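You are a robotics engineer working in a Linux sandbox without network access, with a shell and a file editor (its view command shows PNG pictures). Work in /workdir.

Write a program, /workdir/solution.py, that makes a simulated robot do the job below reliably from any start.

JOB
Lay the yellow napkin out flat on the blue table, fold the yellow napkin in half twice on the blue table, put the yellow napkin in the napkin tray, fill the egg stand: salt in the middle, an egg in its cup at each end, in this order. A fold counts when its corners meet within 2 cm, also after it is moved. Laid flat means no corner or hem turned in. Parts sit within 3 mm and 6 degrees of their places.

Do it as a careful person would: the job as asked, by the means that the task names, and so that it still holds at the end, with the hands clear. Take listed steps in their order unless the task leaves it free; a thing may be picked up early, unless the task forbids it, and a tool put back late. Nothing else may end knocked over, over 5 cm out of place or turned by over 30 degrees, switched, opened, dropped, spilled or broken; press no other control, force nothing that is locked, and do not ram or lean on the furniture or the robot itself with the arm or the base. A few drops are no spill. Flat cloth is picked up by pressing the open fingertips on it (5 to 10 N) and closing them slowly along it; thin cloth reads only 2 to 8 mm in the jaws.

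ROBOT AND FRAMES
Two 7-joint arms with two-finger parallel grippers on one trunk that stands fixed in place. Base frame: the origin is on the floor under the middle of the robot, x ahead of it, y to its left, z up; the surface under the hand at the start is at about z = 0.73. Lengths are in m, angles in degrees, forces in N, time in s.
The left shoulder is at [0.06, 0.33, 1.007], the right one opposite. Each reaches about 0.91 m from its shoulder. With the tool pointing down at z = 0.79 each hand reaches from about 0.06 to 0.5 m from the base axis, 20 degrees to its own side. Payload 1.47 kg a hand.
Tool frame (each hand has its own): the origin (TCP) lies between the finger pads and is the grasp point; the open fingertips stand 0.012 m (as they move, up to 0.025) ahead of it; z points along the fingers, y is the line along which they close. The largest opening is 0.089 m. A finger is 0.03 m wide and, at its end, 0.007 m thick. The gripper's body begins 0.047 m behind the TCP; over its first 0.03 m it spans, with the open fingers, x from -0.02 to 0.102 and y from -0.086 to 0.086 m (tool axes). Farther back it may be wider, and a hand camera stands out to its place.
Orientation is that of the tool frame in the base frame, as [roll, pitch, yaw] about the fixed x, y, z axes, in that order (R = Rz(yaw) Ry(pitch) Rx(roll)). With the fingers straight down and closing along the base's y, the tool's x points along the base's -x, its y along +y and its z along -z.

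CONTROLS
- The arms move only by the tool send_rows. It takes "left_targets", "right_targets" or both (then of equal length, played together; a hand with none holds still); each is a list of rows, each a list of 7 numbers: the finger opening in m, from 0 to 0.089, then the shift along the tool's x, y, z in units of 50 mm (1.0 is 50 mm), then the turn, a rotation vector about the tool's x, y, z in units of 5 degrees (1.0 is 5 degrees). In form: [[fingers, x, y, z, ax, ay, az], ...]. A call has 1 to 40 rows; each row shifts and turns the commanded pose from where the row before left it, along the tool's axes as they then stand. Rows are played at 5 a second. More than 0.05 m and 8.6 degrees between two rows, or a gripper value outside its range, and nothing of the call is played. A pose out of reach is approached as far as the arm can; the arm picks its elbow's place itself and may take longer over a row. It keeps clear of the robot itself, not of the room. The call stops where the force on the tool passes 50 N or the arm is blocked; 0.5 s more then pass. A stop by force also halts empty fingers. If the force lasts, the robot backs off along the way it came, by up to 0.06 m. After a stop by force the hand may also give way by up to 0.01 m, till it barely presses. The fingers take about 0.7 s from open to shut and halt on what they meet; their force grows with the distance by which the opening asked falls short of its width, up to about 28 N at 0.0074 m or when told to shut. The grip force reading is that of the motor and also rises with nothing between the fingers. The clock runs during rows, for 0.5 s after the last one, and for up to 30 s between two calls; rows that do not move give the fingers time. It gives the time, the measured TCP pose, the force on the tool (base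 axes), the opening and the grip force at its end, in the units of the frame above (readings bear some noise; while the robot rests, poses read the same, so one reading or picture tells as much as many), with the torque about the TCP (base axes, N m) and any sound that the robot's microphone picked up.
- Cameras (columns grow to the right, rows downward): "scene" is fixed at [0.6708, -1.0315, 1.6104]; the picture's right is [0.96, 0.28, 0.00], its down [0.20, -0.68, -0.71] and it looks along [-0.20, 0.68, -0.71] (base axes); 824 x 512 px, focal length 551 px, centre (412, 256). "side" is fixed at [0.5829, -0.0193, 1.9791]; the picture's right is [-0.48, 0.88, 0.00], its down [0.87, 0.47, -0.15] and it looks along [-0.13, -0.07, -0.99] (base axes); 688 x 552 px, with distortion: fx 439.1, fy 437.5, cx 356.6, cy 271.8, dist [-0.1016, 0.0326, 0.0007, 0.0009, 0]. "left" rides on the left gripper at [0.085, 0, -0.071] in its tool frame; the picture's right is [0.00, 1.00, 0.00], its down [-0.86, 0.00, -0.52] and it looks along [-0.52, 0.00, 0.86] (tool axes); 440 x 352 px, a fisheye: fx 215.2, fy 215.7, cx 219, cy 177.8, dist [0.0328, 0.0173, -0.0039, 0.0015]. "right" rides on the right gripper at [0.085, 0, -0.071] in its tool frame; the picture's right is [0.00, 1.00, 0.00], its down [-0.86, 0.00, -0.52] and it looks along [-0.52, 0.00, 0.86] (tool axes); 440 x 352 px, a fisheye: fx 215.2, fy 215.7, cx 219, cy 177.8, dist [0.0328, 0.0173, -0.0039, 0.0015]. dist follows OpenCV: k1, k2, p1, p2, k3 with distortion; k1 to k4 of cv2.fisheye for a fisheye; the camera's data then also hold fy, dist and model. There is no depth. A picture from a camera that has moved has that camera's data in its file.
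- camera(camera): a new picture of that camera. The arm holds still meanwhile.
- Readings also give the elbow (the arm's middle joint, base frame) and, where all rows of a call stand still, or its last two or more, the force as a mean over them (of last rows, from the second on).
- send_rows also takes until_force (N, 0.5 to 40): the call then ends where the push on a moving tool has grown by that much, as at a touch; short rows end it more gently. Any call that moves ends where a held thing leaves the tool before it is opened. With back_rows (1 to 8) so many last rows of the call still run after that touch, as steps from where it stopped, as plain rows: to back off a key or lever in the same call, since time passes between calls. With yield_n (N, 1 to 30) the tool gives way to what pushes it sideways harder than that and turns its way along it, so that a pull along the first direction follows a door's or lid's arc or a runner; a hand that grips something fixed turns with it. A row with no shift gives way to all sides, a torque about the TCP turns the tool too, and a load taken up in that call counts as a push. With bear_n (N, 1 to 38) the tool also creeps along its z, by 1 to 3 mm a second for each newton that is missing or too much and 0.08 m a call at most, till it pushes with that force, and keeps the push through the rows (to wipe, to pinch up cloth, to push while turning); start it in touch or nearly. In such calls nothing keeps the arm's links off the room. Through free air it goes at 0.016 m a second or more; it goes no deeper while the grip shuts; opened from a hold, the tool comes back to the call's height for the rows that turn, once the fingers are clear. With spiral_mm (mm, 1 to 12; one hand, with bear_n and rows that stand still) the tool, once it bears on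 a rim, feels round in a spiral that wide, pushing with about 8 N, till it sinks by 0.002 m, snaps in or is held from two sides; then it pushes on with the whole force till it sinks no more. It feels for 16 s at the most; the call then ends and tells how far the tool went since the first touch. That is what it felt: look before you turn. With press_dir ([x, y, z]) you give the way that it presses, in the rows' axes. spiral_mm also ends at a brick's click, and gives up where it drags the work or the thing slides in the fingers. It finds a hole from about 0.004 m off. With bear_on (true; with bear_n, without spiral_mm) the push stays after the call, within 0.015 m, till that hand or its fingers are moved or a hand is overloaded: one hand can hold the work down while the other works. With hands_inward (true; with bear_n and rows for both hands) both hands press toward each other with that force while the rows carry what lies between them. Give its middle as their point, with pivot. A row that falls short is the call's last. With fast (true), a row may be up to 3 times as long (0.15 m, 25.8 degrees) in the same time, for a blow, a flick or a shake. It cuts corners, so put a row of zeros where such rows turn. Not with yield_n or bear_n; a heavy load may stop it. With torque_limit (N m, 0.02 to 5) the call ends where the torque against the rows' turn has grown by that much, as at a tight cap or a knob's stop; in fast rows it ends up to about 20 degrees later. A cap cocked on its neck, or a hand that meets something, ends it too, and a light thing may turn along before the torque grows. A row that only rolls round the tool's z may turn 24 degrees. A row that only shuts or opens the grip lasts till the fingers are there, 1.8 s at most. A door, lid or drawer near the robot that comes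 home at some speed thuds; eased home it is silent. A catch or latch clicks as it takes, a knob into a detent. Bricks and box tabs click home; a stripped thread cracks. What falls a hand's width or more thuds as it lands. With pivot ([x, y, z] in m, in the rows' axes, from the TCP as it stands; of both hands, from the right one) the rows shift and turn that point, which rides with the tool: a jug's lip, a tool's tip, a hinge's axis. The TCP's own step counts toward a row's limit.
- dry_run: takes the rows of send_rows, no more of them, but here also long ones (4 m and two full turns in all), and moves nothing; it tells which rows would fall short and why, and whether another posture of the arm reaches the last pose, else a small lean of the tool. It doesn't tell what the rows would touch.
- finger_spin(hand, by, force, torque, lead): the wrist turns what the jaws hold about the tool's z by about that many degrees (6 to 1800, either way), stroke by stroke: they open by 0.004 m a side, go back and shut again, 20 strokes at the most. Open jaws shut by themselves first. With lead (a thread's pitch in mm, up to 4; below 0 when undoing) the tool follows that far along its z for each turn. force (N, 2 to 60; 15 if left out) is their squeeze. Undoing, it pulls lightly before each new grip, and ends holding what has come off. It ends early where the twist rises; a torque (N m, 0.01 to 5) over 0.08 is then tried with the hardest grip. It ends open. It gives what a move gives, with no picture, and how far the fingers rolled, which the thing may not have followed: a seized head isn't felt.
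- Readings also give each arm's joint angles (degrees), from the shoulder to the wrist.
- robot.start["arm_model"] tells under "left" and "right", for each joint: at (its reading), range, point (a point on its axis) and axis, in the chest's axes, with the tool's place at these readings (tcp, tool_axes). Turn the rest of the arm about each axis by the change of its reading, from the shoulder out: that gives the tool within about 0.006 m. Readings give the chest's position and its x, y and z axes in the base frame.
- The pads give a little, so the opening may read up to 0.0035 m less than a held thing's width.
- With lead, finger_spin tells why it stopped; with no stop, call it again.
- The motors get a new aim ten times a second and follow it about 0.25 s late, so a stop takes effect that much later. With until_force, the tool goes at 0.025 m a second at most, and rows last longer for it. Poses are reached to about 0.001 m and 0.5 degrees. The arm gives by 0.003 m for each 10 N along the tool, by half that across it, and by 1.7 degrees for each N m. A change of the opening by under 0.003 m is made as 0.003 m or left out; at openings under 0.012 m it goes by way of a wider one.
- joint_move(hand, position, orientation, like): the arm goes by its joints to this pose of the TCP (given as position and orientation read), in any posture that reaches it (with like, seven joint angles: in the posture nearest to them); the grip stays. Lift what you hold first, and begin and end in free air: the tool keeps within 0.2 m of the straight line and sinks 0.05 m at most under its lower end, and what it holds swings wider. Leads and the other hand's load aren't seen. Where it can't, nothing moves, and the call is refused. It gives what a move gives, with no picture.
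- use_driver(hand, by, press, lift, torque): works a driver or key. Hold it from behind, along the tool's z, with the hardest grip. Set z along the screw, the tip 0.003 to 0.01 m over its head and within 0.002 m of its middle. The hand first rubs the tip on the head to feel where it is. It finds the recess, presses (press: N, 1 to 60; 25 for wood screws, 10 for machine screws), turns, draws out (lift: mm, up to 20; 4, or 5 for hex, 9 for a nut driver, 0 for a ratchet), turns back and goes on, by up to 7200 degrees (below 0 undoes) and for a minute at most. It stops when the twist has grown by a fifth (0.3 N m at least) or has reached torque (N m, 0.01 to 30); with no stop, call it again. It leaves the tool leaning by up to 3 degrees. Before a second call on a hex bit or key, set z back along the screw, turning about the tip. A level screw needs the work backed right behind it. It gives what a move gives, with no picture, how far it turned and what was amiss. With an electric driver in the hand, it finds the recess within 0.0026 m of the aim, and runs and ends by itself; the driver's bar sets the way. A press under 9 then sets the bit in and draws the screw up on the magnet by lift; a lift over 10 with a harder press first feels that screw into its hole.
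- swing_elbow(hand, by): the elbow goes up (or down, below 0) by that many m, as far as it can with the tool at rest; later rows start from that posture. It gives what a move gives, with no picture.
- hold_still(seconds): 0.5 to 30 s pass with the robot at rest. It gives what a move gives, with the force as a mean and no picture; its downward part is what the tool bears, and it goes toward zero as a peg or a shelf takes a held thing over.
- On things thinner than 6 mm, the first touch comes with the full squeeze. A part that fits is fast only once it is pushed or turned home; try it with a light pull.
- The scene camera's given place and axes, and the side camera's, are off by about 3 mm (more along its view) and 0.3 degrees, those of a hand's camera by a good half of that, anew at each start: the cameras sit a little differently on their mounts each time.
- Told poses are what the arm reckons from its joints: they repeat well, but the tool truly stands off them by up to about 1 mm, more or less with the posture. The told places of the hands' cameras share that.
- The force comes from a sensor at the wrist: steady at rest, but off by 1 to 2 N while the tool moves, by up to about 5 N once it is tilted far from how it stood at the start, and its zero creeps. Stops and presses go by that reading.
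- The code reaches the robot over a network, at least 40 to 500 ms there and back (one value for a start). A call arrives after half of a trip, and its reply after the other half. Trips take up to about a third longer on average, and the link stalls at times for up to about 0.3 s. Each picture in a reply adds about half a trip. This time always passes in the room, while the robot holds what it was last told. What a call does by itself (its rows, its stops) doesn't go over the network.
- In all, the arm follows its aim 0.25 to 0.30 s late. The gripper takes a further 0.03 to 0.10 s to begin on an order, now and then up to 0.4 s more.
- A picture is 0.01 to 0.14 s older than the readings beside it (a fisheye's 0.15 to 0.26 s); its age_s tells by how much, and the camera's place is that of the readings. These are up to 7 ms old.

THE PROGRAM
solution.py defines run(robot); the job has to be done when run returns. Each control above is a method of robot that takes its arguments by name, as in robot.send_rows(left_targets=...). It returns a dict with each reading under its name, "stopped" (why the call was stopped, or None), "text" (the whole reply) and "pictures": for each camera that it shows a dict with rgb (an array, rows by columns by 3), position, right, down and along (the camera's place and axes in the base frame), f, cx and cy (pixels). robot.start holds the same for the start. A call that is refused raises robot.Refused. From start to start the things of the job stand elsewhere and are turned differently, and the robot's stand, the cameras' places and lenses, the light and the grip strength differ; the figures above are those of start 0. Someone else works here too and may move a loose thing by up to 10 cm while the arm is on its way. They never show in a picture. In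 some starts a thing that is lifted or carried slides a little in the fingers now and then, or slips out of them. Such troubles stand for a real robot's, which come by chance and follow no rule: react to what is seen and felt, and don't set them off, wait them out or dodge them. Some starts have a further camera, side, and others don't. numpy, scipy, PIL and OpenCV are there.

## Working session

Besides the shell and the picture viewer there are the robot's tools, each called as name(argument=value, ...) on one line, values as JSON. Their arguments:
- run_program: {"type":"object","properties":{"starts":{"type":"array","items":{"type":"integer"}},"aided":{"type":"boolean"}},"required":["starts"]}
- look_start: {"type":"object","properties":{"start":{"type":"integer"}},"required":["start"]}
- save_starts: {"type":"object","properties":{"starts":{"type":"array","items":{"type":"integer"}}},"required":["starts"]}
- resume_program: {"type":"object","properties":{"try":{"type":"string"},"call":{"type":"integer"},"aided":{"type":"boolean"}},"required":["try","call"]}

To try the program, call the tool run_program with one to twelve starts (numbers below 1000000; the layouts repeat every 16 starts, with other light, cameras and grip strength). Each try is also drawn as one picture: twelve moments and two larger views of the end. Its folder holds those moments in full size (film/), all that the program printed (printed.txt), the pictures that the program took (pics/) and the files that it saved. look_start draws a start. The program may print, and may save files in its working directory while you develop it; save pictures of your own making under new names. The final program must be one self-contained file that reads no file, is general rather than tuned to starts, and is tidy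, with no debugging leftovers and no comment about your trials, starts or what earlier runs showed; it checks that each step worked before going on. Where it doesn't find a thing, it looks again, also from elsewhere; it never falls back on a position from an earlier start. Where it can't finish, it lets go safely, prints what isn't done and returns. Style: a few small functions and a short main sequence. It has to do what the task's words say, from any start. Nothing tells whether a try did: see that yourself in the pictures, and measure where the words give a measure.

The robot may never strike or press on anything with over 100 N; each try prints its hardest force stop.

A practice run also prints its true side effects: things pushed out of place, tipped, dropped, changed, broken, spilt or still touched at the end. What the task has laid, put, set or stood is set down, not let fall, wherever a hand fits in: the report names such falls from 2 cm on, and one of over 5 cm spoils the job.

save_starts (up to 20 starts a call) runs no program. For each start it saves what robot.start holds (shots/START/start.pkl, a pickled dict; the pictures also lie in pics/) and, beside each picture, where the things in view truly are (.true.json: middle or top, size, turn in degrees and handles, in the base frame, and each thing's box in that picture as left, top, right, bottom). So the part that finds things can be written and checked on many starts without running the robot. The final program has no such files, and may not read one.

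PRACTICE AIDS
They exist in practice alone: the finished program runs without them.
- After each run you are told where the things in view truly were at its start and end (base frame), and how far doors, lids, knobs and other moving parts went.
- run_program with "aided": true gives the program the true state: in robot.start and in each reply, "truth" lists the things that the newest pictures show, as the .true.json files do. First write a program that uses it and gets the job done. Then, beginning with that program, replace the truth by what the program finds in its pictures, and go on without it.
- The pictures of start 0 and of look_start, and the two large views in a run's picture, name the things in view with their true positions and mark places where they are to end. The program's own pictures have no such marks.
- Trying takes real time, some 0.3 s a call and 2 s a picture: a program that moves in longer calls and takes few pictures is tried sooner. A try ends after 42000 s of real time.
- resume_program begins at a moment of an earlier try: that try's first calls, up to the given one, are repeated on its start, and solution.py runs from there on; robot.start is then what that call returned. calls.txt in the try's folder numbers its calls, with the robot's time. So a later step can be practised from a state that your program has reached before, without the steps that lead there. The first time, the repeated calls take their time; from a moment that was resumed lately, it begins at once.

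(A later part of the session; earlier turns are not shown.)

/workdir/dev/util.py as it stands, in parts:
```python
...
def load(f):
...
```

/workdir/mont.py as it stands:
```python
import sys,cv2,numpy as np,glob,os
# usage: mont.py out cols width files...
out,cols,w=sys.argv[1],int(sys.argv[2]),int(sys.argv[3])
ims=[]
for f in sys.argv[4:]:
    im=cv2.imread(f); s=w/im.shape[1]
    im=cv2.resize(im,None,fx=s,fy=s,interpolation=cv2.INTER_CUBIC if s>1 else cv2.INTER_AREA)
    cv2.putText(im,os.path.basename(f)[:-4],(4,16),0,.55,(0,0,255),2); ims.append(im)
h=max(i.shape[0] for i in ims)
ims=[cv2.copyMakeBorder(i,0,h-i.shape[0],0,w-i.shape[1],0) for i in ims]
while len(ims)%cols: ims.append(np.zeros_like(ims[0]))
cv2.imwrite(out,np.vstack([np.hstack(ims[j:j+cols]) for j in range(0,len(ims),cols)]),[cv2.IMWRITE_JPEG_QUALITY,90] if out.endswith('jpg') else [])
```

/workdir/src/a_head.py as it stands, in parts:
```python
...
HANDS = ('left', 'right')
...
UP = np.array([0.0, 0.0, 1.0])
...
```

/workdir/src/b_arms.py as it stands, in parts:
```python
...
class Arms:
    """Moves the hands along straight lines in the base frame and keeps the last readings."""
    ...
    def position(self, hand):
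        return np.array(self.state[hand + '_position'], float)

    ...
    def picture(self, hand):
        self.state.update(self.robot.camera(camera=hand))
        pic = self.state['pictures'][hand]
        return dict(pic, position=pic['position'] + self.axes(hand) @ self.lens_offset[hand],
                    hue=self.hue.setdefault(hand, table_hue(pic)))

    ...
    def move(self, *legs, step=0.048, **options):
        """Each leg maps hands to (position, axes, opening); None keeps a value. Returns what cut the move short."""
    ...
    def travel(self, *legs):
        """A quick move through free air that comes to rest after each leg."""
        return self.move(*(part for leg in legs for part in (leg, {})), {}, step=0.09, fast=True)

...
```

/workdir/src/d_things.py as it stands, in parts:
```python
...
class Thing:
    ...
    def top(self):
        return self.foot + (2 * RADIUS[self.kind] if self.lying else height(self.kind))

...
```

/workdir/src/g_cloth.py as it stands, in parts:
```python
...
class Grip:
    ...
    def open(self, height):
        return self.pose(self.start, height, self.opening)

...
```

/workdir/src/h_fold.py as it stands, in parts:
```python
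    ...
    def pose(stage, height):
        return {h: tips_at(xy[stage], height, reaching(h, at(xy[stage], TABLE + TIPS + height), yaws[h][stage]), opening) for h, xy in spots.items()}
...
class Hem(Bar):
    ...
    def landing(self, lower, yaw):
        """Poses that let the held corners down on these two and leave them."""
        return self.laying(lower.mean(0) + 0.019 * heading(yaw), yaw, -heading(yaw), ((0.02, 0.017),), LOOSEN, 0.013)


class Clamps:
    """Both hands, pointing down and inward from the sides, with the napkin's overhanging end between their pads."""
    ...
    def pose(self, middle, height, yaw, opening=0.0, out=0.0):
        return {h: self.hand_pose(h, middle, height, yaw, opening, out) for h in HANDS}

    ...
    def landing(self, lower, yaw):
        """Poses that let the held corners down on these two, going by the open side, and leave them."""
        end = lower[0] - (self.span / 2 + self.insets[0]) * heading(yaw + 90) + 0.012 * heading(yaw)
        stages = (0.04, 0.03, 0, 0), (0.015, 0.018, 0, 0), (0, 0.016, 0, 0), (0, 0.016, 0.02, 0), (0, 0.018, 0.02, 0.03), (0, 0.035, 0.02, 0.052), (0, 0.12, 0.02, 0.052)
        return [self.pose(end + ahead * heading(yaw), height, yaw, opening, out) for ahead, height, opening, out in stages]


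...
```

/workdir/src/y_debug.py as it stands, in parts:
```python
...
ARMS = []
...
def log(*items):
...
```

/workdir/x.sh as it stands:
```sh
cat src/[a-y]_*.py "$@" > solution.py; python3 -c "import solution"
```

```bash
cd /workdir
cat > dev/f2.py <<'EOF'
"""corner tables (mm, relative to the bottom layer) at each truth tag from HALF on"""
import sys,re,ast,numpy as np
for d in sys.argv[1:]:
    print('==',d[5:]); on=False
    for l in open(d+'/log.txt'):
        if 'changed by as much' in l: continue
        w=l.split()
        if 'FLAT' in l: on=True; continue
        if not on: continue
        if 'SEAT' in l or 'TRUTH in' in l: break
        if w[1]=='TRUTH':
            c=np.array(ast.literal_eval(re.search(r'own=(\[\[.*?\]\])',l).group(1)))
            if w[2] in('released','stowed','before','shut','lifted'): print(w[0],w[2],w[4],np.round((c-[0,0,.73])*1000).astype(int).tolist().__str__().replace(' ',''))
        elif w[1] in('FOLD','corners','tips','SHORT','STOP','OVERHANG','HALF','under','STOW','NUDGE'): print(re.sub(r'(\d\.\d{3})\d',r'\1',' '.join(w)).replace('0.','.').replace(', ',',')[:150])
EOF
python3 dev/f2.py runs/048_start{81,86,90,94} | grep -v "STOW\|NUDGE"; tail -7 runs/048_start84/log.txt | cut -c1-400
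```

```text
== 048_start81
224.6 corners [.398,.027] [.402,-.308] expected [[.400,.024],[.404,-.310]]
224.6 FOLD out .040 lane [.370,-.137] 0 span .300
224.6 before 468 [[406,-307,1],[731,-293,14],[731,30,10],[407,16,8]]
243.3 corners [.410,.023] [.415,-.303] expected [[.400,.031],[.400,-.305]]
246.8 tips [[.429,.010,.747],[.434,-.29,.748]] [.002,.002]
250.0 released 331 [[417,-306,9],[415,-300,1],[410,25,3],[414,13,16]]
252.3 HALF .006 [.333,.163,.338,.160] [.000,.005,.002,.003]
27.5 OVERHANG -5.808 [.370,-.137] [[.389,-.068],[.406,-.232],[.742,-.200],[.725,-.041]]
284.6 FOLD out .045 {'left': 48,'right': 55} [.350,-.143] span .083
284.6 before 334 [[347,-62,1],[354,-59,0],[681,-62,2],[668,-66,16]]
294.9 under [.7,6.2,1.3] [-2.1,-3.5,-.4]
298.3 shut 322 [[361,-63,38],[369,-67,37],[681,-62,2],[668,-66,16]]
31.7 corners [.421,-.063] [.42,-.215] expected [[.400,-.061],[.400,-.211]]
314.2 tips [[.433,-.105,.746],[.432,-.186,.746]] [.002,.003]
315.6 SHORT {'left': [.005,.015,-.003],'right': [.001,-.013,-.001]} []
317.7 released 32 [[448,-42,5],[447,-43,2],[423,-62,8],[434,-56,1]]
371.9 lifted 32 [[636,-86,5],[636,-86,1],[605,-84,8],[617,-87,1]]
378.5 tips [[.516,-.571,.743]] [.003]
381.6 stowed 29 [[658,-432,11],[660,-430,9],[639,-410,14],[648,-420,7]]
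== 048_start86
217.7 corners [.452,.084] [.405,-.225] expected [[.450,.086],[.406,-.237]]
217.7 FOLD out .040 lane [.370,-.077] 0 span .277
217.7 before 458 [[403,-234,16],[452,85,0],[770,40,1],[713,-280,2]]
234.8 corners [.411,.071] [.428,-.258] expected [[.400,.079],[.400,-.233]]
237.1 tips [[.432,.046,.747],[.446,-.231,.747]] [.002,.002]
239.9 released 335 [[433,-265,11],[411,62,2],[410,69,1],[431,-257,7]]
241.8 HALF .008 [.330,.154,.332,.16] [.002,.004,.000,.003]
258.6 OVERHANG -7.696 [.370,-.087] [[.404,-.039],[.423,-.192],[.754,-.153],[.731,.003]]
27.9 FOLD out .045 {'left': 48,'right': 55} [.350,-.096] span .075
270.9 before 336 [[337,-24,1],[667,-9,2],[673,-8,1],[347,-19,-12]]
279.7 under [.7,3.0,1.0] [.0,-3.7,-1.3]
282.9 shut 324 [[363,-34,33],[667,-9,2],[673,-8,1],[352,-28,39]]
294.1 corners [.422,-.008] [.419,-.167] expected [[.400,-.017],[.400,-.16]]
296.5 tips [[.432,-.052,.747],[.432,-.122,.747]] [.002,.002]
297.8 SHORT {'left': [.006,.016,-.003],'right': [.002,-.014,-.002]} []
299.7 released 31 [[446,8,17],[445,-1,1],[421,-2,1],[438,11,6]]
348.8 lifted 31 [[536,31,16],[528,27,1],[511,42,1],[532,39,7]]
355.4 tips [[.607,-.477,.743]] [.002]
358.2 stowed 31 [[520,-318,24],[507,-314,8],[494,-317,7],[512,-309,14]]
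== 048_start90
209.7 corners [.409,-.007] [.397,-.335] expected [[.399,-.004],[.394,-.344]]
209.7 FOLD out .040 lane [.369,-.18] 0 span .293
209.7 before 467 [[396,-343,4],[729,-346,1],[728,-15,12],[413,-14,14]]
227.7 corners [.417,-.024] [.427,-.352] expected [[.399,-.015],[.399,-.344]]
23.9 tips [[.437,-.041,.747],[.445,-.334,.748]] [.001,.001]
233.9 released 334 [[410,-343,1],[427,-358,1],[413,-24,1],[409,-38,22]]
235.9 HALF .007 [.332,.160,.34,.170] [.002,.005,.002,.002]
256.7 OVERHANG -15.981 [.369,-.18] [[.382,-.130],[.419,-.282],[.751,-.194],[.698,-.032]]
27.4 OVERHANG 3.763 [.370,-.18] [[.358,-.095],[.343,-.259],[.668,-.278],[.675,-.112]]
284.2 OVERHANG .880 [.369,-.18] [[.363,-.101],[.354,-.266],[.661,-.266],[.658,-.099]]
== 048_start94
239.3 corners [.400,.130] [.394,-.199] expected [[.397,.138],[.389,-.202]]
239.3 FOLD out .040 lane [.367,-.032] 0 span .294
239.3 before 465 [[395,-203,1],[726,-187,12],[728,121,6],[412,122,7]]
258.9 corners [.412,.135] [.405,-.191] expected [[.397,.133],[.397,-.197]]
262.7 tips [[.430,.119,.748],[.425,-.175,.747]] [.001,.001]
265.7 released 328 [[407,-183,9],[408,-190,1],[406,138,5],[426,117,15]]
268.0 HALF .011 [.163,.344,.167,.339] [.006,.003,.002,.003]
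287.1 OVERHANG -5.912 [.367,-.032] [[.380,.037],[.396,-.125],[.736,-.099],[.717,.067]]
301.7 OVERHANG 2.721 [.367,-.032] [[.351,.051],[.335,-.117],[.678,-.119],[.677,.045]]
316.0 OVERHANG -1.064 [.367,-.032] [[.353,.053],[.354,-.115],[.672,-.109],[.665,.056]]
331.2 OVERHANG -2.272 [.367,-.032] [[.351,.052],[.359,-.118],[.657,-.112],[.653,.052]]
  12.4 SHORT {'left': [-0.064, 0.035, -0.0]} ['left hand out of reach, approached as far as the arm can: row 3 (row 3: the arm is stretched; short by 0.022 m and 14.0 degrees)']
  12.4     self.survey(arms, {'left': SMALL, 'right': ['tray']})     ~~~~~~~~~~~^^^^^^^^^^^^^^^^^^^^^^^^^^^^^^^^^^^^^^^^^^   File "solution.py", line 545, in survey     raise Failed('not everything was found on the table') <run_path>.Failed: not everything was found on the table 
```

```bash
cd /workdir; python3 dev/f2.py runs/048_start{80,82,83,89,91,95} | grep -v "OVERH\|HALF" | awk '/^==/{print;n=0;next} /released/{n++} n>=1' | cut -c1-130
```

```text
== 048_start80
354.6 released 330 [[315,-353,7],[310,-23,1],[314,-24,15],[318,-344,18]]
393.2 FOLD out .045 {'left': 48,'right': 55} [.247,-.193] span .088
393.2 before 331 [[248,-105,-1],[579,-105,1],[579,-109,14],[254,-109,14]]
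405.2 under [.0,-.9,-.3] [.9,-1.2,-.5]
408.7 shut 323 [[258,-116,37],[579,-105,1],[579,-109,14],[266,-116,37]]
422.5 corners [.318,-.101] [.314,-.264] expected [[.297,-.108],[.297,-.263]]
427.3 tips [[.329,-.144,.747],[.326,-.229,.746]] [.002,.002]
431.1 released 19 [[329,-105,12],[322,-102,13],[326,-95,2],[333,-107,15]]
446.5 NUDGE [.205,-.078] -71.625
474.9 STOW tray [.430,-.537] 6.173 cost 1.769 yaws -119.304 -128.800 final 45.027
491.5 lifted 19 [[664,-157,10],[665,-150,12],[672,-151,1],[664,-162,14]]
498.6 tips [[.377,-.604,.742]] [.002]
502.0 stowed 24 [[498,-459,17],[504,-451,19],[513,-454,7],[497,-463,22]]
== 048_start82
277.7 released 330 [[367,-214,7],[369,-223,1],[373,107,8],[375,107,9]]
317.9 FOLD out .045 {'left': 48,'right': 55} [.299,-.081] span .078
317.9 before 329 [[304,0,7],[297,-3,-9],[624,-4,10],[625,-5,11]]
329.3 under [-1.4,2.4,2.9] [-.2,-3.4,-1.0]
332.8 shut 320 [[319,-1,43],[306,-8,36],[624,-4,10],[625,-5,11]]
346.0 corners [.379,-.009] [.379,-.163] expected [[.349,-.001],[.349,-.146]]
35.2 tips [[.391,-.051,.746],[.392,-.125,.746]] [.001,.002]
353.8 released 19 [[385,-17,12],[380,-25,3],[380,-6,4],[378,-8,4]]
368.1 NUDGE [-.022,-.049] -16.556
392.9 STOW tray [.604,-.387] -.802 cost 24.716 yaws -56.867 -51.843 final 38.959
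408.4 lifted 18 [[383,-45,8],[376,-53,2],[383,-36,4],[381,-36,3]]
415.6 tips [[.657,-.454,.743]] [.001]
419.0 stowed 24 [[572,-299,14],[558,-299,8],[568,-278,11],[568,-277,11]]
425.8 NUDGE [-.015,-.005] 14.408
== 048_start83
270.9 released 337 [[355,-23,2],[364,-343,3],[355,-360,6],[354,-26,1]]
31.5 FOLD out .045 {'left': 48,'right': 55} [.299,-.188] span .088
310.5 before 338 [[631,-102,2],[310,-111,2],[293,-102,3],[629,-100,1]]
321.3 under [-1.0,1.3,1.6] [-.2,-.3,-.7]
324.7 shut 322 [[631,-102,2],[325,-121,23],[311,-112,34],[629,-100,1]]
337.6 corners [.366,-.121] [.365,-.277] expected [[.349,-.102],[.349,-.258]]
341.7 tips [[.378,-.162,.745],[.377,-.251,.745]] [.002,.002]
345.4 released 28 [[379,-113,2],[385,-137,5],[369,-128,3],[364,-118,6]]
359.8 NUDGE [-.003,-.031] -27.185
379.9 STOW tray [.604,-.517] 85.443 cost 21.968 yaws -68.199 -49.615 final 44.942
395.0 lifted 29 [[417,-114,1],[413,-139,5],[402,-123,3],[403,-112,5]]
402.0 tips [[.659,-.583,.742]] [.003]
405.1 stowed 34 [[525,-439,10],[541,-469,10],[525,-460,9],[518,-446,16]]
== 048_start89
167.0 released 327 [[382,-221,9],[386,-206,5],[369,106,19],[372,103,13]]
199.1 FOLD out .045 {'left': 48,'right': 55} [.300,-.070] span .077
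199.1 before 331 [[295,18,-9],[310,11,0],[625,7,16],[622,5,12]]
209.0 under [.2,2.0,1.2] [.2,-2.8,-1.5]
212.2 shut 314 [[312,8,41],[325,7,35],[625,7,16],[622,5,12]]
223.6 corners [.374,.011] None expected [[.350,.009],[.350,-.135]]
226.1 tips [[.386,-.033,.747],[.386,-.106,.745]] [.001,.001]
227.3 SHORT {'left': [.003,.015,-.003],'right': [.003,-.009,-.001]} []
229.5 released 18 [[386,21,9],[397,18,10],[384,13,1],[385,8,2]]
241.6 NUDGE [-.014,.006] -41.409
262.8 STOW tray [.573,-.366] .980 cost 41.780 yaws -82.399 -44.129 final 44.891
276.2 lifted 16 [[450,60,4],[456,51,7],[444,54,1],[441,50,2]]
282.8 tips [[.634,-.426,.743]] [.003]
285.6 stowed 13 [[505,-283,15],[515,-287,14],[505,-287,7],[504,-293,9]]
== 048_start91
277.2 released 329 [[418,-225,1],[423,-226,11],[405,103,12],[415,100,8]]
336.3 FOLD out .045 {'left': 48,'right': 55} [.352,-.065] span .076
336.3 before 327 [[358,15,-14],[349,16,2],[676,17,13],[672,8,8]]
348.5 under [-.4,3.6,1.4] [-.3,-2.8,-2.3]
352.0 shut 314 [[363,5,36],[369,15,35],[676,17,13],[672,8,8]]
366.2 corners [.423,.003] [.418,-.165] expected [[.402,.014],[.402,-.129]]
371.5 tips [[.434,-.039,.745],[.432,-.114,.746]] [.002,.002]
375.5 released 15 [[431,-2,5],[433,4,13],[426,3,1],[429,-6,2]]
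392.3 NUDGE [.003,-.000] -5.514
416.3 STOW tray [.578,-.402] 2.419 cost 62.970 yaws -89.685 -42.765 final 44.817
433.3 lifted 14 [[527,39,5],[533,41,12],[528,46,1],[523,38,2]]
441.4 tips [[.642,-.460,.744]] [.003]
444.8 stowed 14 [[486,-360,9],[490,-353,15],[482,-347,8],[484,-361,8]]
== 048_start95
299.0 released 334 [[415,66,9],[430,83,1],[389,-248,2],[391,-247,12]]
333.7 FOLD out .045 {'left': 48,'right': 55} [.348,-.119] span .088
333.7 before 335 [[662,-23,10],[680,-35,1],[346,-31,-7],[345,-33,8]]
343.1 under [.0,1.3,-1.1] [.3,-1.3,.3]
346.3 shut 325 [[662,-23,10],[680,-35,1],[357,-40,39],[358,-41,39]]
357.8 corners [.42,-.025] [.415,-.19] expected [[.398,-.034],[.398,-.189]]
36.6 tips [[.430,-.068,.747],[.428,-.153,.745]] [.002,.002]
361.9 SHORT {'left': [.005,.014,-.003],'right': [.004,-.011,-.001]} []
363.9 released 26 [[431,-23,3],[423,-38,8],[435,-15,8],[436,-16,14]]
377.0 NUDGE [.078,-.018] -3.704
399.7 STOW tray [.655,-.476] 55.998 cost .773 yaws -78.856 -78.999 final 45.003
413.8 lifted 26 [[562,-6,3],[547,-13,8],[569,0,9],[569,-1,15]]
42.3 tips [[.671,-.561,.743]] [.004]
423.3 stowed 23 [[643,-363,7],[624,-374,15],[643,-365,16],[641,-371,22]]
```

```bash
cd /workdir; python3 - <<'EOF'
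import json,glob,numpy as np,re
d='runs/047_start53'
calls={int(l.split()[0]):l.split()[1:] for l in open(d+'/calls.txt') if l[0].isdigit()}
for f in sorted(glob.glob(d+'/pics/*_left.json')+glob.glob(d+'/pics/*_right.json')):
    n=int(re.search(r'pics/(\d+)_',f).group(1))
    j=json.load(open(f)); r,dn,al=(np.array(j[k]) for k in('right','down','along'))
    M=np.array([[0,1,0],[-.856,0,-.517],[-.517,0,.856]]).T
    A=np.c_[r,dn,al]@np.linalg.inv(M); p=np.array(j['position'])-A@[.085,0,-.071]
    if n>215: print(f[-14:-5],np.round(p,4),np.round(A[:,2],2))
EOF
grep -n "SHORT" -B3 -A1 runs/048_start86/log.txt | cut -c1-200; awk '$2>290 && $2<303' runs/048_start86/calls.txt;  awk '$2>345 && $2<356' runs/048_start82/calls.txt
```

```text
219_right [ 0.4698 -0.0693  1.0781] [-0.    0.01 -1.  ]
/224_left [0.2763 0.0735 0.8527] [-0.12 -0.67 -0.73]
/228_left [0.2591 0.0268 0.7901] [ 0.   -0.79 -0.62]
229_right [ 0.2582 -0.0913  0.7954] [-0.    0.57 -0.82]
/230_left [0.2592 0.027  0.7899] [ 0.   -0.79 -0.62]
231_right [ 0.2583 -0.0913  0.7954] [-0.    0.57 -0.82]
/236_left [0.3825 0.0273 0.8127] [ 0.   -0.79 -0.62]
237_right [ 0.3814 -0.0907  0.819 ] [-0.    0.58 -0.81]
/238_left [0.3828 0.0273 0.8129] [ 0.   -0.79 -0.62]
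239_right [ 0.3814 -0.0907  0.8191] [-0.    0.58 -0.81]
/241_left [0.3828 0.0273 0.8129] [ 0.   -0.79 -0.62]
242_right [ 0.3814 -0.0907  0.8191] [-0.    0.58 -0.81]
/245_left [0.3367 0.0477 0.7614] [-0.01 -0.79 -0.62]
246_right [ 0.3337 -0.0707  0.7665] [ 0.01  0.57 -0.82]
/249_left [0.3363 0.0407 0.7693] [-0.   -0.79 -0.62]
250_right [ 0.334  -0.0621  0.7719] [ 0.01  0.58 -0.82]
/253_left [0.337  0.0939 0.7875] [-0.01 -0.79 -0.61]
254_right [ 0.3331 -0.1146  0.7916] [ 0.01  0.57 -0.82]
259_right [ 0.4678 -0.0672  1.0783] [ 0. -0. -1.]
/263_left [0.313  0.0775 0.7998] [-0.  0. -1.]
/266_left [0.3328 0.0572 0.7992] [-0.  0. -1.]
87- 294.1 corners [0.4225, -0.0089] [0.4195, -0.167] expected [[0.4005, -0.0179], [0.4005, -0.16]]
88- 294.1 TRUTH look apart 119 own=[[0.49, -0.03, 0.824], [0.446, -0.004, 0.735], [0.42, -0.006, 0.731], [0.479, -0.025, 0.829]] top=0.83 open=0.26
89- 296.5 tips [[0.4327, -0.0526, 0.747], [0.4325, -0.1229, 0.7474]] [0.0027, 0.002]
90: 297.8 SHORT {'left': [0.006, 0.016, -0.003], 'right': [0.002, -0.014, -0.002]} []
91- 299.7 TRUTH released apart 31 own=[[0.446, 0.008, 0.747], [0.445, -0.001, 0.731], [0.421, -0.002, 0.731], [0.438, 0.011, 0.736]] top=0.749 open=0.27
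175 294.1 s send_rows
176 294.1 s camera
177 294.3 s camera
178 294.4 s camera
179 294.5 s camera
180 294.7 s camera
181 296.5 s send_rows
182 297.8 s send_rows
183 299.7 s send_rows
184 299.8 s camera
185 302.1 s send_rows
186 302.1 s camera
187 302.4 s camera
178 346.0 s send_rows
179 346.2 s camera
180 346.7 s camera
181 347.1 s camera
182 347.6 s camera
183 348.0 s camera
184 350.2 s send_rows
185 351.6 s send_rows
186 353.8 s send_rows
187 354.0 s camera
```

```bash
cd /workdir; cat > exp/e49.py <<'EOF'


def run(robot):
    arms = Arms(robot)
    ARMS.append(arms)
    bar = Clamps(0.37, np.array([-0.0125, -0.1645]), (48, 55))
    lower = np.array([[0.4225, -0.0089], [0.4195, -0.167]])
    legs = bar.landing(lower, 0)
    legs = [{h: (p + UP * 0.1, a, o) for h, (p, a, o) in leg.items()} for leg in legs]
    *path, end, opened, stroked, raised, clear = legs
    arms.travel(clear)
    for pause in (0, 1):
        arms.move(bar.pose(np.array([0.48, -0.09]), 0.17, 0), {'rows': 3})
        arms.move(*path, {**end, 'step': 0.015}, {'rows': 1}, step=0.035)
        log('end', *(arms.position(h) - end[h][0] for h in HANDS))
        if pause:
            arms.picture('left'), arms.picture('left'), arms.picture('left')
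        arms.move({**opened, 'rows': 2}, {'rows': 1})
        log('opened', *(arms.position(h) - opened[h][0] for h in HANDS))
        print(arms.state['text'])
        arms.picture('left'), arms.picture('left'), arms.picture('left')
        log('later', *(arms.position(h) - opened[h][0] for h in HANDS))
        arms.move({**stroked, 'step': 0.01}, {**raised, 'step': 0.02}, clear)
        log('clear', *(arms.position(h) - clear[h][0] for h in HANDS))
EOF
sh x.sh exp/e49.py; head -3 runs/048_start86/calls.txt
```

```text
1 1.9 s send_rows
2 1.9 s camera
3 3.8 s send_rows
```

resume_program(try="048_start86", call=1, aided=true)

```text
start 86: the program ran to its end; ended at 19 s after 18 calls; force stops 0; side effects: none; picture: runs/049_start86/film.png
truly, at the start (base frame, m): yellow napkin middle [0.556, -0.181, 0.75], its own corners [[0.624, -0.173, 0.731], [0.601, -0.263, 0.732], [0.532, -0.254, 0.731], [0.546, -0.066, 0.731]], 20% lying open; blue table top [0.651, -0.165, 0.73], turned -90.0 degrees; tray top [0.561, -0.405, 0.736], turned -103.0 degrees; egg cup middle [0.574, 0.233, 0.753], turned 139.0 degrees; boiled egg middle [0.41, 0.282, 0.758], turned 96.0 degrees; egg cup middle [0.478, -0.049, 0.753], turned -149.0 degrees; boiled egg middle [0.414, 0.047, 0.758], turned 69.0 degrees; salt shaker middle [0.477, 0.06, 0.76], turned 47.0 degrees; napkin tray middle [0.561, -0.405, 0.744], turned -103.0 degrees; pulp egg holder middle [0.45, 0.17, 0.74], turned -90.0 degrees; egg stand middle [0.665, 0.17, 0.74], turned -90.0 degrees
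truly, at the end (base frame, m): yellow napkin middle [0.556, -0.181, 0.75], its own corners [[0.624, -0.173, 0.731], [0.601, -0.263, 0.732], [0.532, -0.254, 0.731], [0.546, -0.066, 0.731]], 20% lying open; blue table top [0.651, -0.165, 0.73], turned -90.0 degrees; tray top [0.561, -0.405, 0.736], turned -103.0 degrees; egg cup middle [0.574, 0.233, 0.753], turned 139.0 degrees; boiled egg middle [0.41, 0.282, 0.758], turned 96.0 degrees; egg cup middle [0.478, -0.049, 0.753], turned -149.0 degrees; boiled egg middle [0.414, 0.047, 0.758], turned 69.0 degrees; salt shaker middle [0.477, 0.06, 0.76], turned 47.0 degrees; pulp egg holder middle [0.45, 0.17, 0.74], turned -90.0 degrees; napkin tray middle [0.561, -0.405, 0.744], turned -103.0 degrees; egg stand middle [0.665, 0.17, 0.74], turned -90.0 degrees
time: 9.5
left_position: [0.4349, -0.0358, 0.8699]
left_orientation: [127.8, -0.4, 0.0]
left_force: [0.1, 0.5, -0.1]
left_torque: [-0.05, -0.01, -0.02]
left_width: 0.0199
left_grasp_force: 0.1
left_joint angles: [27.4, 10.6, 5.2, 132.1, 86.7, 40.9, -40.4]
left_elbow: [0.1509, 0.2771, 1.285]
right_position: [0.4345, -0.1321, 0.873]
right_orientation: [-144.9, 0.2, 0.3]
right_force: [0.0, 0.1, 0.0]
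right_torque: [-0.01, 0.0, 0.0]
right_width: 0.0203
right_grasp_force: 0.1
right_joint angles: [-120.1, 4.8, 135.6, 143.0, 49.2, 42.1, -22.9]
right_elbow: [0.098, -0.337, 1.302]
left joints allow a turn about the tool's z of: [130.0, -210.0]
right joints allow a turn about the tool's z of: [190.0, -230.0]
chest position: [-0.0, -0.0001, 1.0071]
chest axes: [[1.0, 0.0, 0.0], [0.0, 1.0, 0.0], [0.0, 0.0, 1.0]]
time: 17.1
left_position: [0.4353, -0.0356, 0.8698]
left_orientation: [128.0, 0.0, -0.2]
left_force: [0.1, 0.2, -0.2]
left_torque: [-0.03, -0.01, -0.01]
left_width: 0.0199
left_grasp_force: 0.0
left_joint angles: [26.0, 10.8, 6.6, 131.9, 85.7, 40.9, -39.6]
left_elbow: [0.153, 0.2781, 1.2849]
right_position: [0.4347, -0.132, 0.8727]
right_orientation: [-145.0, 0.0, -0.1]
right_force: [-0.1, 0.0, -0.1]
right_torque: [0.0, -0.02, -0.01]
right_width: 0.0199
right_grasp_force: 0.0
right_joint angles: [-121.4, 4.9, 137.0, 143.2, 49.3, 41.5, -22.7]
right_elbow: [0.097, -0.3368, 1.3021]
left joints allow a turn about the tool's z of: [130.0, -210.0]
right joints allow a turn about the tool's z of: [190.0, -230.0]
chest position: [-0.0, -0.0001, 1.0071]
chest axes: [[1.0, 0.0, 0.0], [0.0, 1.0, 0.0], [0.0, 0.0, 1.0]]
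```

```bash
cd /workdir; cat runs/049*/log.txt; head -c 1500 runs/049*/printed.txt
```

```text
   8.3 end [0.0, 0.0003, -0.0001] [-0.0006, 0.0, -0.0002]
   9.5 opened [0.0004, -0.0001, 0.0001] [0.0, -0.0006, 0.0001]
   9.5 later [0.0004, -0.0001, 0.0001] [0.0, -0.0006, 0.0001]
  12.1 clear [0.0, -0.0, -0.0002] [-0.0006, -0.0001, 0.0005]
  15.5 end [-0.0001, 0.0001, 0.0006] [-0.0005, 0.0003, 0.0008]
  17.1 opened [0.0008, 0.0001, 0.0] [0.0002, -0.0005, -0.0002]
  17.1 later [0.0008, 0.0001, 0.0] [0.0002, -0.0005, -0.0002]
  19.4 clear [-0.0005, 0.0004, -0.0007] [0.0, 0.0002, 0.0007]
time: 9.5
left_position: [0.4349, -0.0358, 0.8699]
left_orientation: [127.8, -0.4, 0.0]
left_force: [0.1, 0.5, -0.1]
left_torque: [-0.05, -0.01, -0.02]
left_width: 0.0199
left_grasp_force: 0.1
left_joint angles: [27.4, 10.6, 5.2, 132.1, 86.7, 40.9, -40.4]
left_elbow: [0.1509, 0.2771, 1.285]
right_position: [0.4345, -0.1321, 0.873]
right_orientation: [-144.9, 0.2, 0.3]
right_force: [0.0, 0.1, 0.0]
right_torque: [-0.01, 0.0, 0.0]
right_width: 0.0203
right_grasp_force: 0.1
right_joint angles: [-120.1, 4.8, 135.6, 143.0, 49.2, 42.1, -22.9]
right_elbow: [0.098, -0.337, 1.302]
left joints allow a turn about the tool's z of: [130.0, -210.0]
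right joints allow a turn about the tool's z of: [190.0, -230.0]
chest position: [-0.0, -0.0001, 1.0071]
chest axes: [[1.0, 0.0, 0.0], [0.0, 1.0, 0.0], [0.0, 0.0, 1.0]]
time: 17.1
left_position: [0.4353, -0.0356, 0.8698]
left_orientation: [128.0, 0.0, -0.2]
left_force: [0.1, 0.2, -0.2]
left_torque: [-0.03, -0.01, -0.01]
left_width: 0.0199
left_grasp_force: 0.0
left_joint angles: [26.0, 10.8, 6.6, 131.9, 85.7, 40.9, -39.6]
left_elbow: [0.153, 0.2781, 1.2849]
right_position: [0.4347, -0.132, 0.8727]
right_orientation: [-145.0, 0.0, -0.1]
right_force: [-0.1, 0.0, -0.1]
right_torque: [0.0, -0.02, -0.01]
right_width: 0.0199
right_grasp_force: 0.0
right_joint angles: [-121.4, 4.9, 137.0, 143.2, 49.3, 41.5, -22.7]
right_elbow: [0.097, -0.3368, 1.3021]
left joints allow a turn about the tool's z of: [130.0, -210.0]
right joints allow a turn about the too
```

```bash
cd /workdir; cat > dev/tows.py <<'EOF'
"""corners in the packet's frame (u toward crease 2, v toward the open side, z), ordered top..bottom, at release/lifted/stowed"""
import sys,re,ast,numpy as np
def own(l): return np.array(ast.literal_eval(re.search(r'own=(\[\[.*?\]\])',l).group(1)))*1000
for d in sys.argv[1:]:
    L=[l for l in open(d+'/log.txt')]
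    try:
        i=max(k for k,l in enumerate(L) if 'TRUTH shut' in l)
    except ValueError: continue
    held=np.argsort(own(L[i])[:,0])[:2]; low=[k for k in range(4) if k not in held]
    print('==',d[5:]); yaw=-45; y2=None
    for l in L[i:]:
        if ' STOW ' in l: yaw,y2=map(float,re.search(r'yaws (\S+) (\S+)',l).groups())
        if 'TRUTH' in l and l.split()[2] in('released','lifted','stowed'):
            tag=l.split()[2]; a=np.radians({'released':-45,'lifted':yaw,'stowed':y2}[tag]+45)
            c=own(l); R=np.array([[np.cos(a),np.sin(a)],[-np.sin(a),np.cos(a)]]); q=c[:,:2]@R.T; q-=q[low].mean(0)
            z=c[:,2]-c[:,2].min()
            print(f'{tag:9s}',l.split()[4],'top-low',np.round(q[held].mean(0)).astype(int),'top pair',np.round(q[held[0]]-q[held[1]]).astype(int),'low pair',np.round(q[low[0]]-q[low[1]]).astype(int),'z',z[held].astype(int),z[low].astype(int),'turn',None if y2 is None else round(y2-yaw))
EOF
python3 dev/tows.py runs/046* runs/048*
```

```text
== 046_start53
released  22 top-low [ 0 -2] top pair [ -7 -15] low pair [-6 -8] z [ 3 17] [3 0] turn None
lifted    21 top-low [ 1 -2] top pair [ -7 -16] low pair [-5 -8] z [ 3 16] [3 0] turn 19
stowed    20 top-low [ 2 -5] top pair [-11 -14] low pair [ -4 -10] z [ 4 14] [5 0] turn 19
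== 048_start80
released  19 top-low [ 7 -8] top pair [-4  2] low pair [-4 -7] z [10 13] [11  0] turn None
lifted    19 top-low [ 7 -7] top pair [-5  1] low pair [-3 -6] z [ 9 13] [11  0] turn -9
stowed    24 top-low [  7 -12] top pair [-4  1] low pair [-4 -9] z [10 15] [12  0] turn -9
== 048_start81
released  32 top-low [19 16] top pair [1 1] low pair [-11  -6] z [4 1] [7 0] turn None
lifted    32 top-low [18 17] top pair [0 0] low pair [-11  -6] z [4 0] [7 0] turn -31
stowed    29 top-low [19 11] top pair [ 1 -2] low pair [-12  -6] z [4 2] [7 0] turn -31
== 048_start82
released  19 top-low [  4 -14] top pair [-5 -8] low pair [2 2] z [0 9] [1 1] turn None
lifted    18 top-low [  0 -13] top pair [-5 -9] low pair [2 0] z [0 6] [2 1] turn 5
stowed    24 top-low [  0 -22] top pair [-14  -2] low pair [ 0 -1] z [0 6] [3 3] turn 5
== 048_start83
released  28 top-low [  6 -17] top pair [-16   9] low pair [15  5] z [1 3] [0 4] turn None
lifted    29 top-low [  5 -18] top pair [-16  10] low pair [14  4] z [2 4] [0 4] turn 19
stowed    34 top-low [ 13 -21] top pair [-17   8] low pair [6 8] z [0 1] [1 7] turn 19
== 048_start86
released  31 top-low [ 9 11] top pair [-8  3] low pair [24  1] z [ 5 16] [0 0] turn None
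lifted    31 top-low [ 9 12] top pair [-9  2] low pair [22  4] z [ 6 15] [0 0] turn 38
stowed    31 top-low [15  5] top pair [-10   7] low pair [12  6] z [ 7 17] [1 0] turn 38
== 048_start89
released  18 top-low [7 9] top pair [-11   3] low pair [-1  5] z [8 9] [0 1] turn None
lifted    16 top-low [6 9] top pair [-10   4] low pair [0 5] z [3 6] [0 1] turn 38
stowed    13 top-low [6 5] top pair [-10   4] low pair [1 6] z [8 7] [0 2] turn 38
== 048_start91
released  15 top-low [4 2] top pair [-2 -6] low pair [-3  9] z [ 4 12] [0 1] turn None
lifted    14 top-low [5 2] top pair [-3 -6] low pair [-2  9] z [ 4 11] [0 1] turn 47
stowed    14 top-low [ 5 -3] top pair [-4 -7] low pair [-1 14] z [1 7] [0 0] turn 47
== 048_start95
released  26 top-low [ 8 15] top pair [-1  1] low pair [ 8 15] z [ 5 11] [0 5] turn None
lifted    26 top-low [ 7 16] top pair [-1  1] low pair [ 9 14] z [ 6 12] [0 5] turn 0
stowed    23 top-low [7 5] top pair [-2  6] low pair [10 20] z [ 9 15] [0 8] turn 0
```

```bash
cd /workdir; cat > dev/pick.py <<'EOF'
"""names of the last view before fold 1 and the first after it"""
import sys,re
for d in sys.argv[1:]:
    L=open(d+'/log.txt').read().split('\n'); k=next(i for i,l in enumerate(L) if ' FOLD ' in l)
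    v=lambda l:'%s/nap_%02d.png'%(d,int(l.split()[2]))
    print(v([l for l in L[:k] if ' view ' in l][-1]),v([l for l in L[k:] if ' view ' in l][0]),end=' ')
EOF
python3 mont.py v/m.jpg 4 450 $(python3 dev/pick.py runs/048_start{85,90,94,95,83,81}); python3 dev/f2.py runs/048_start{85,95,83} | awk '/^==/{print;n=0;next} n<1{print} /released/{n++}' | cut -c1-130
```

```text
== 048_start85
206.2 corners [.354,.122] [.310,-.187] expected [[.351,.123],[.310,-.188]]
206.2 FOLD out .040 lane [.270,-.022] 0 span .277
206.2 before 454 [[630,-232,1],[672,93,1],[361,127,16],[315,-187,8]]
224.9 corners [.309,.144] [.310,-.183] expected [[.300,.134],[.300,-.178]]
228.0 tips [[.328,.120,.748],[.329,-.158,.747]] [.001,.008]
230.9 released 327 [[310,-181,7],[306,146,6],[319,138,21],[310,-172,12]]
== 048_start95
275.3 corners [.404,.053] [.412,-.278] expected [[.401,.055],[.404,-.284]]
275.3 FOLD out .040 lane [.368,-.115] 0 span .296
275.3 before 467 [[406,52,2],[737,52,7],[738,-277,1],[412,-277,11]]
292.7 corners [.426,.073] [.388,-.244] expected [[.398,.050],[.398,-.280]]
295.3 tips [[.443,.058,.748],[.408,-.234,.748]] [.001,.001]
299.0 released 334 [[415,66,9],[430,83,1],[389,-248,2],[391,-247,12]]
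== 048_start83
243.4 corners [.349,-.022] [.358,-.351] expected [[.347,-.015],[.353,-.354]]
243.4 FOLD out .040 lane [.319,-.181] 0 span .294
243.4 before 472 [[351,-22,1],[361,-350,1],[688,-353,6],[677,-24,13]]
263.8 corners [.359,-.025] [.361,-.352] expected [[.349,-.016],[.349,-.346]]
267.6 tips [[.378,-.041,.748],[.379,-.334,.747]] [.002,.002]
270.9 released 337 [[355,-23,2],[364,-343,3],[355,-360,6],[354,-26,1]]
```

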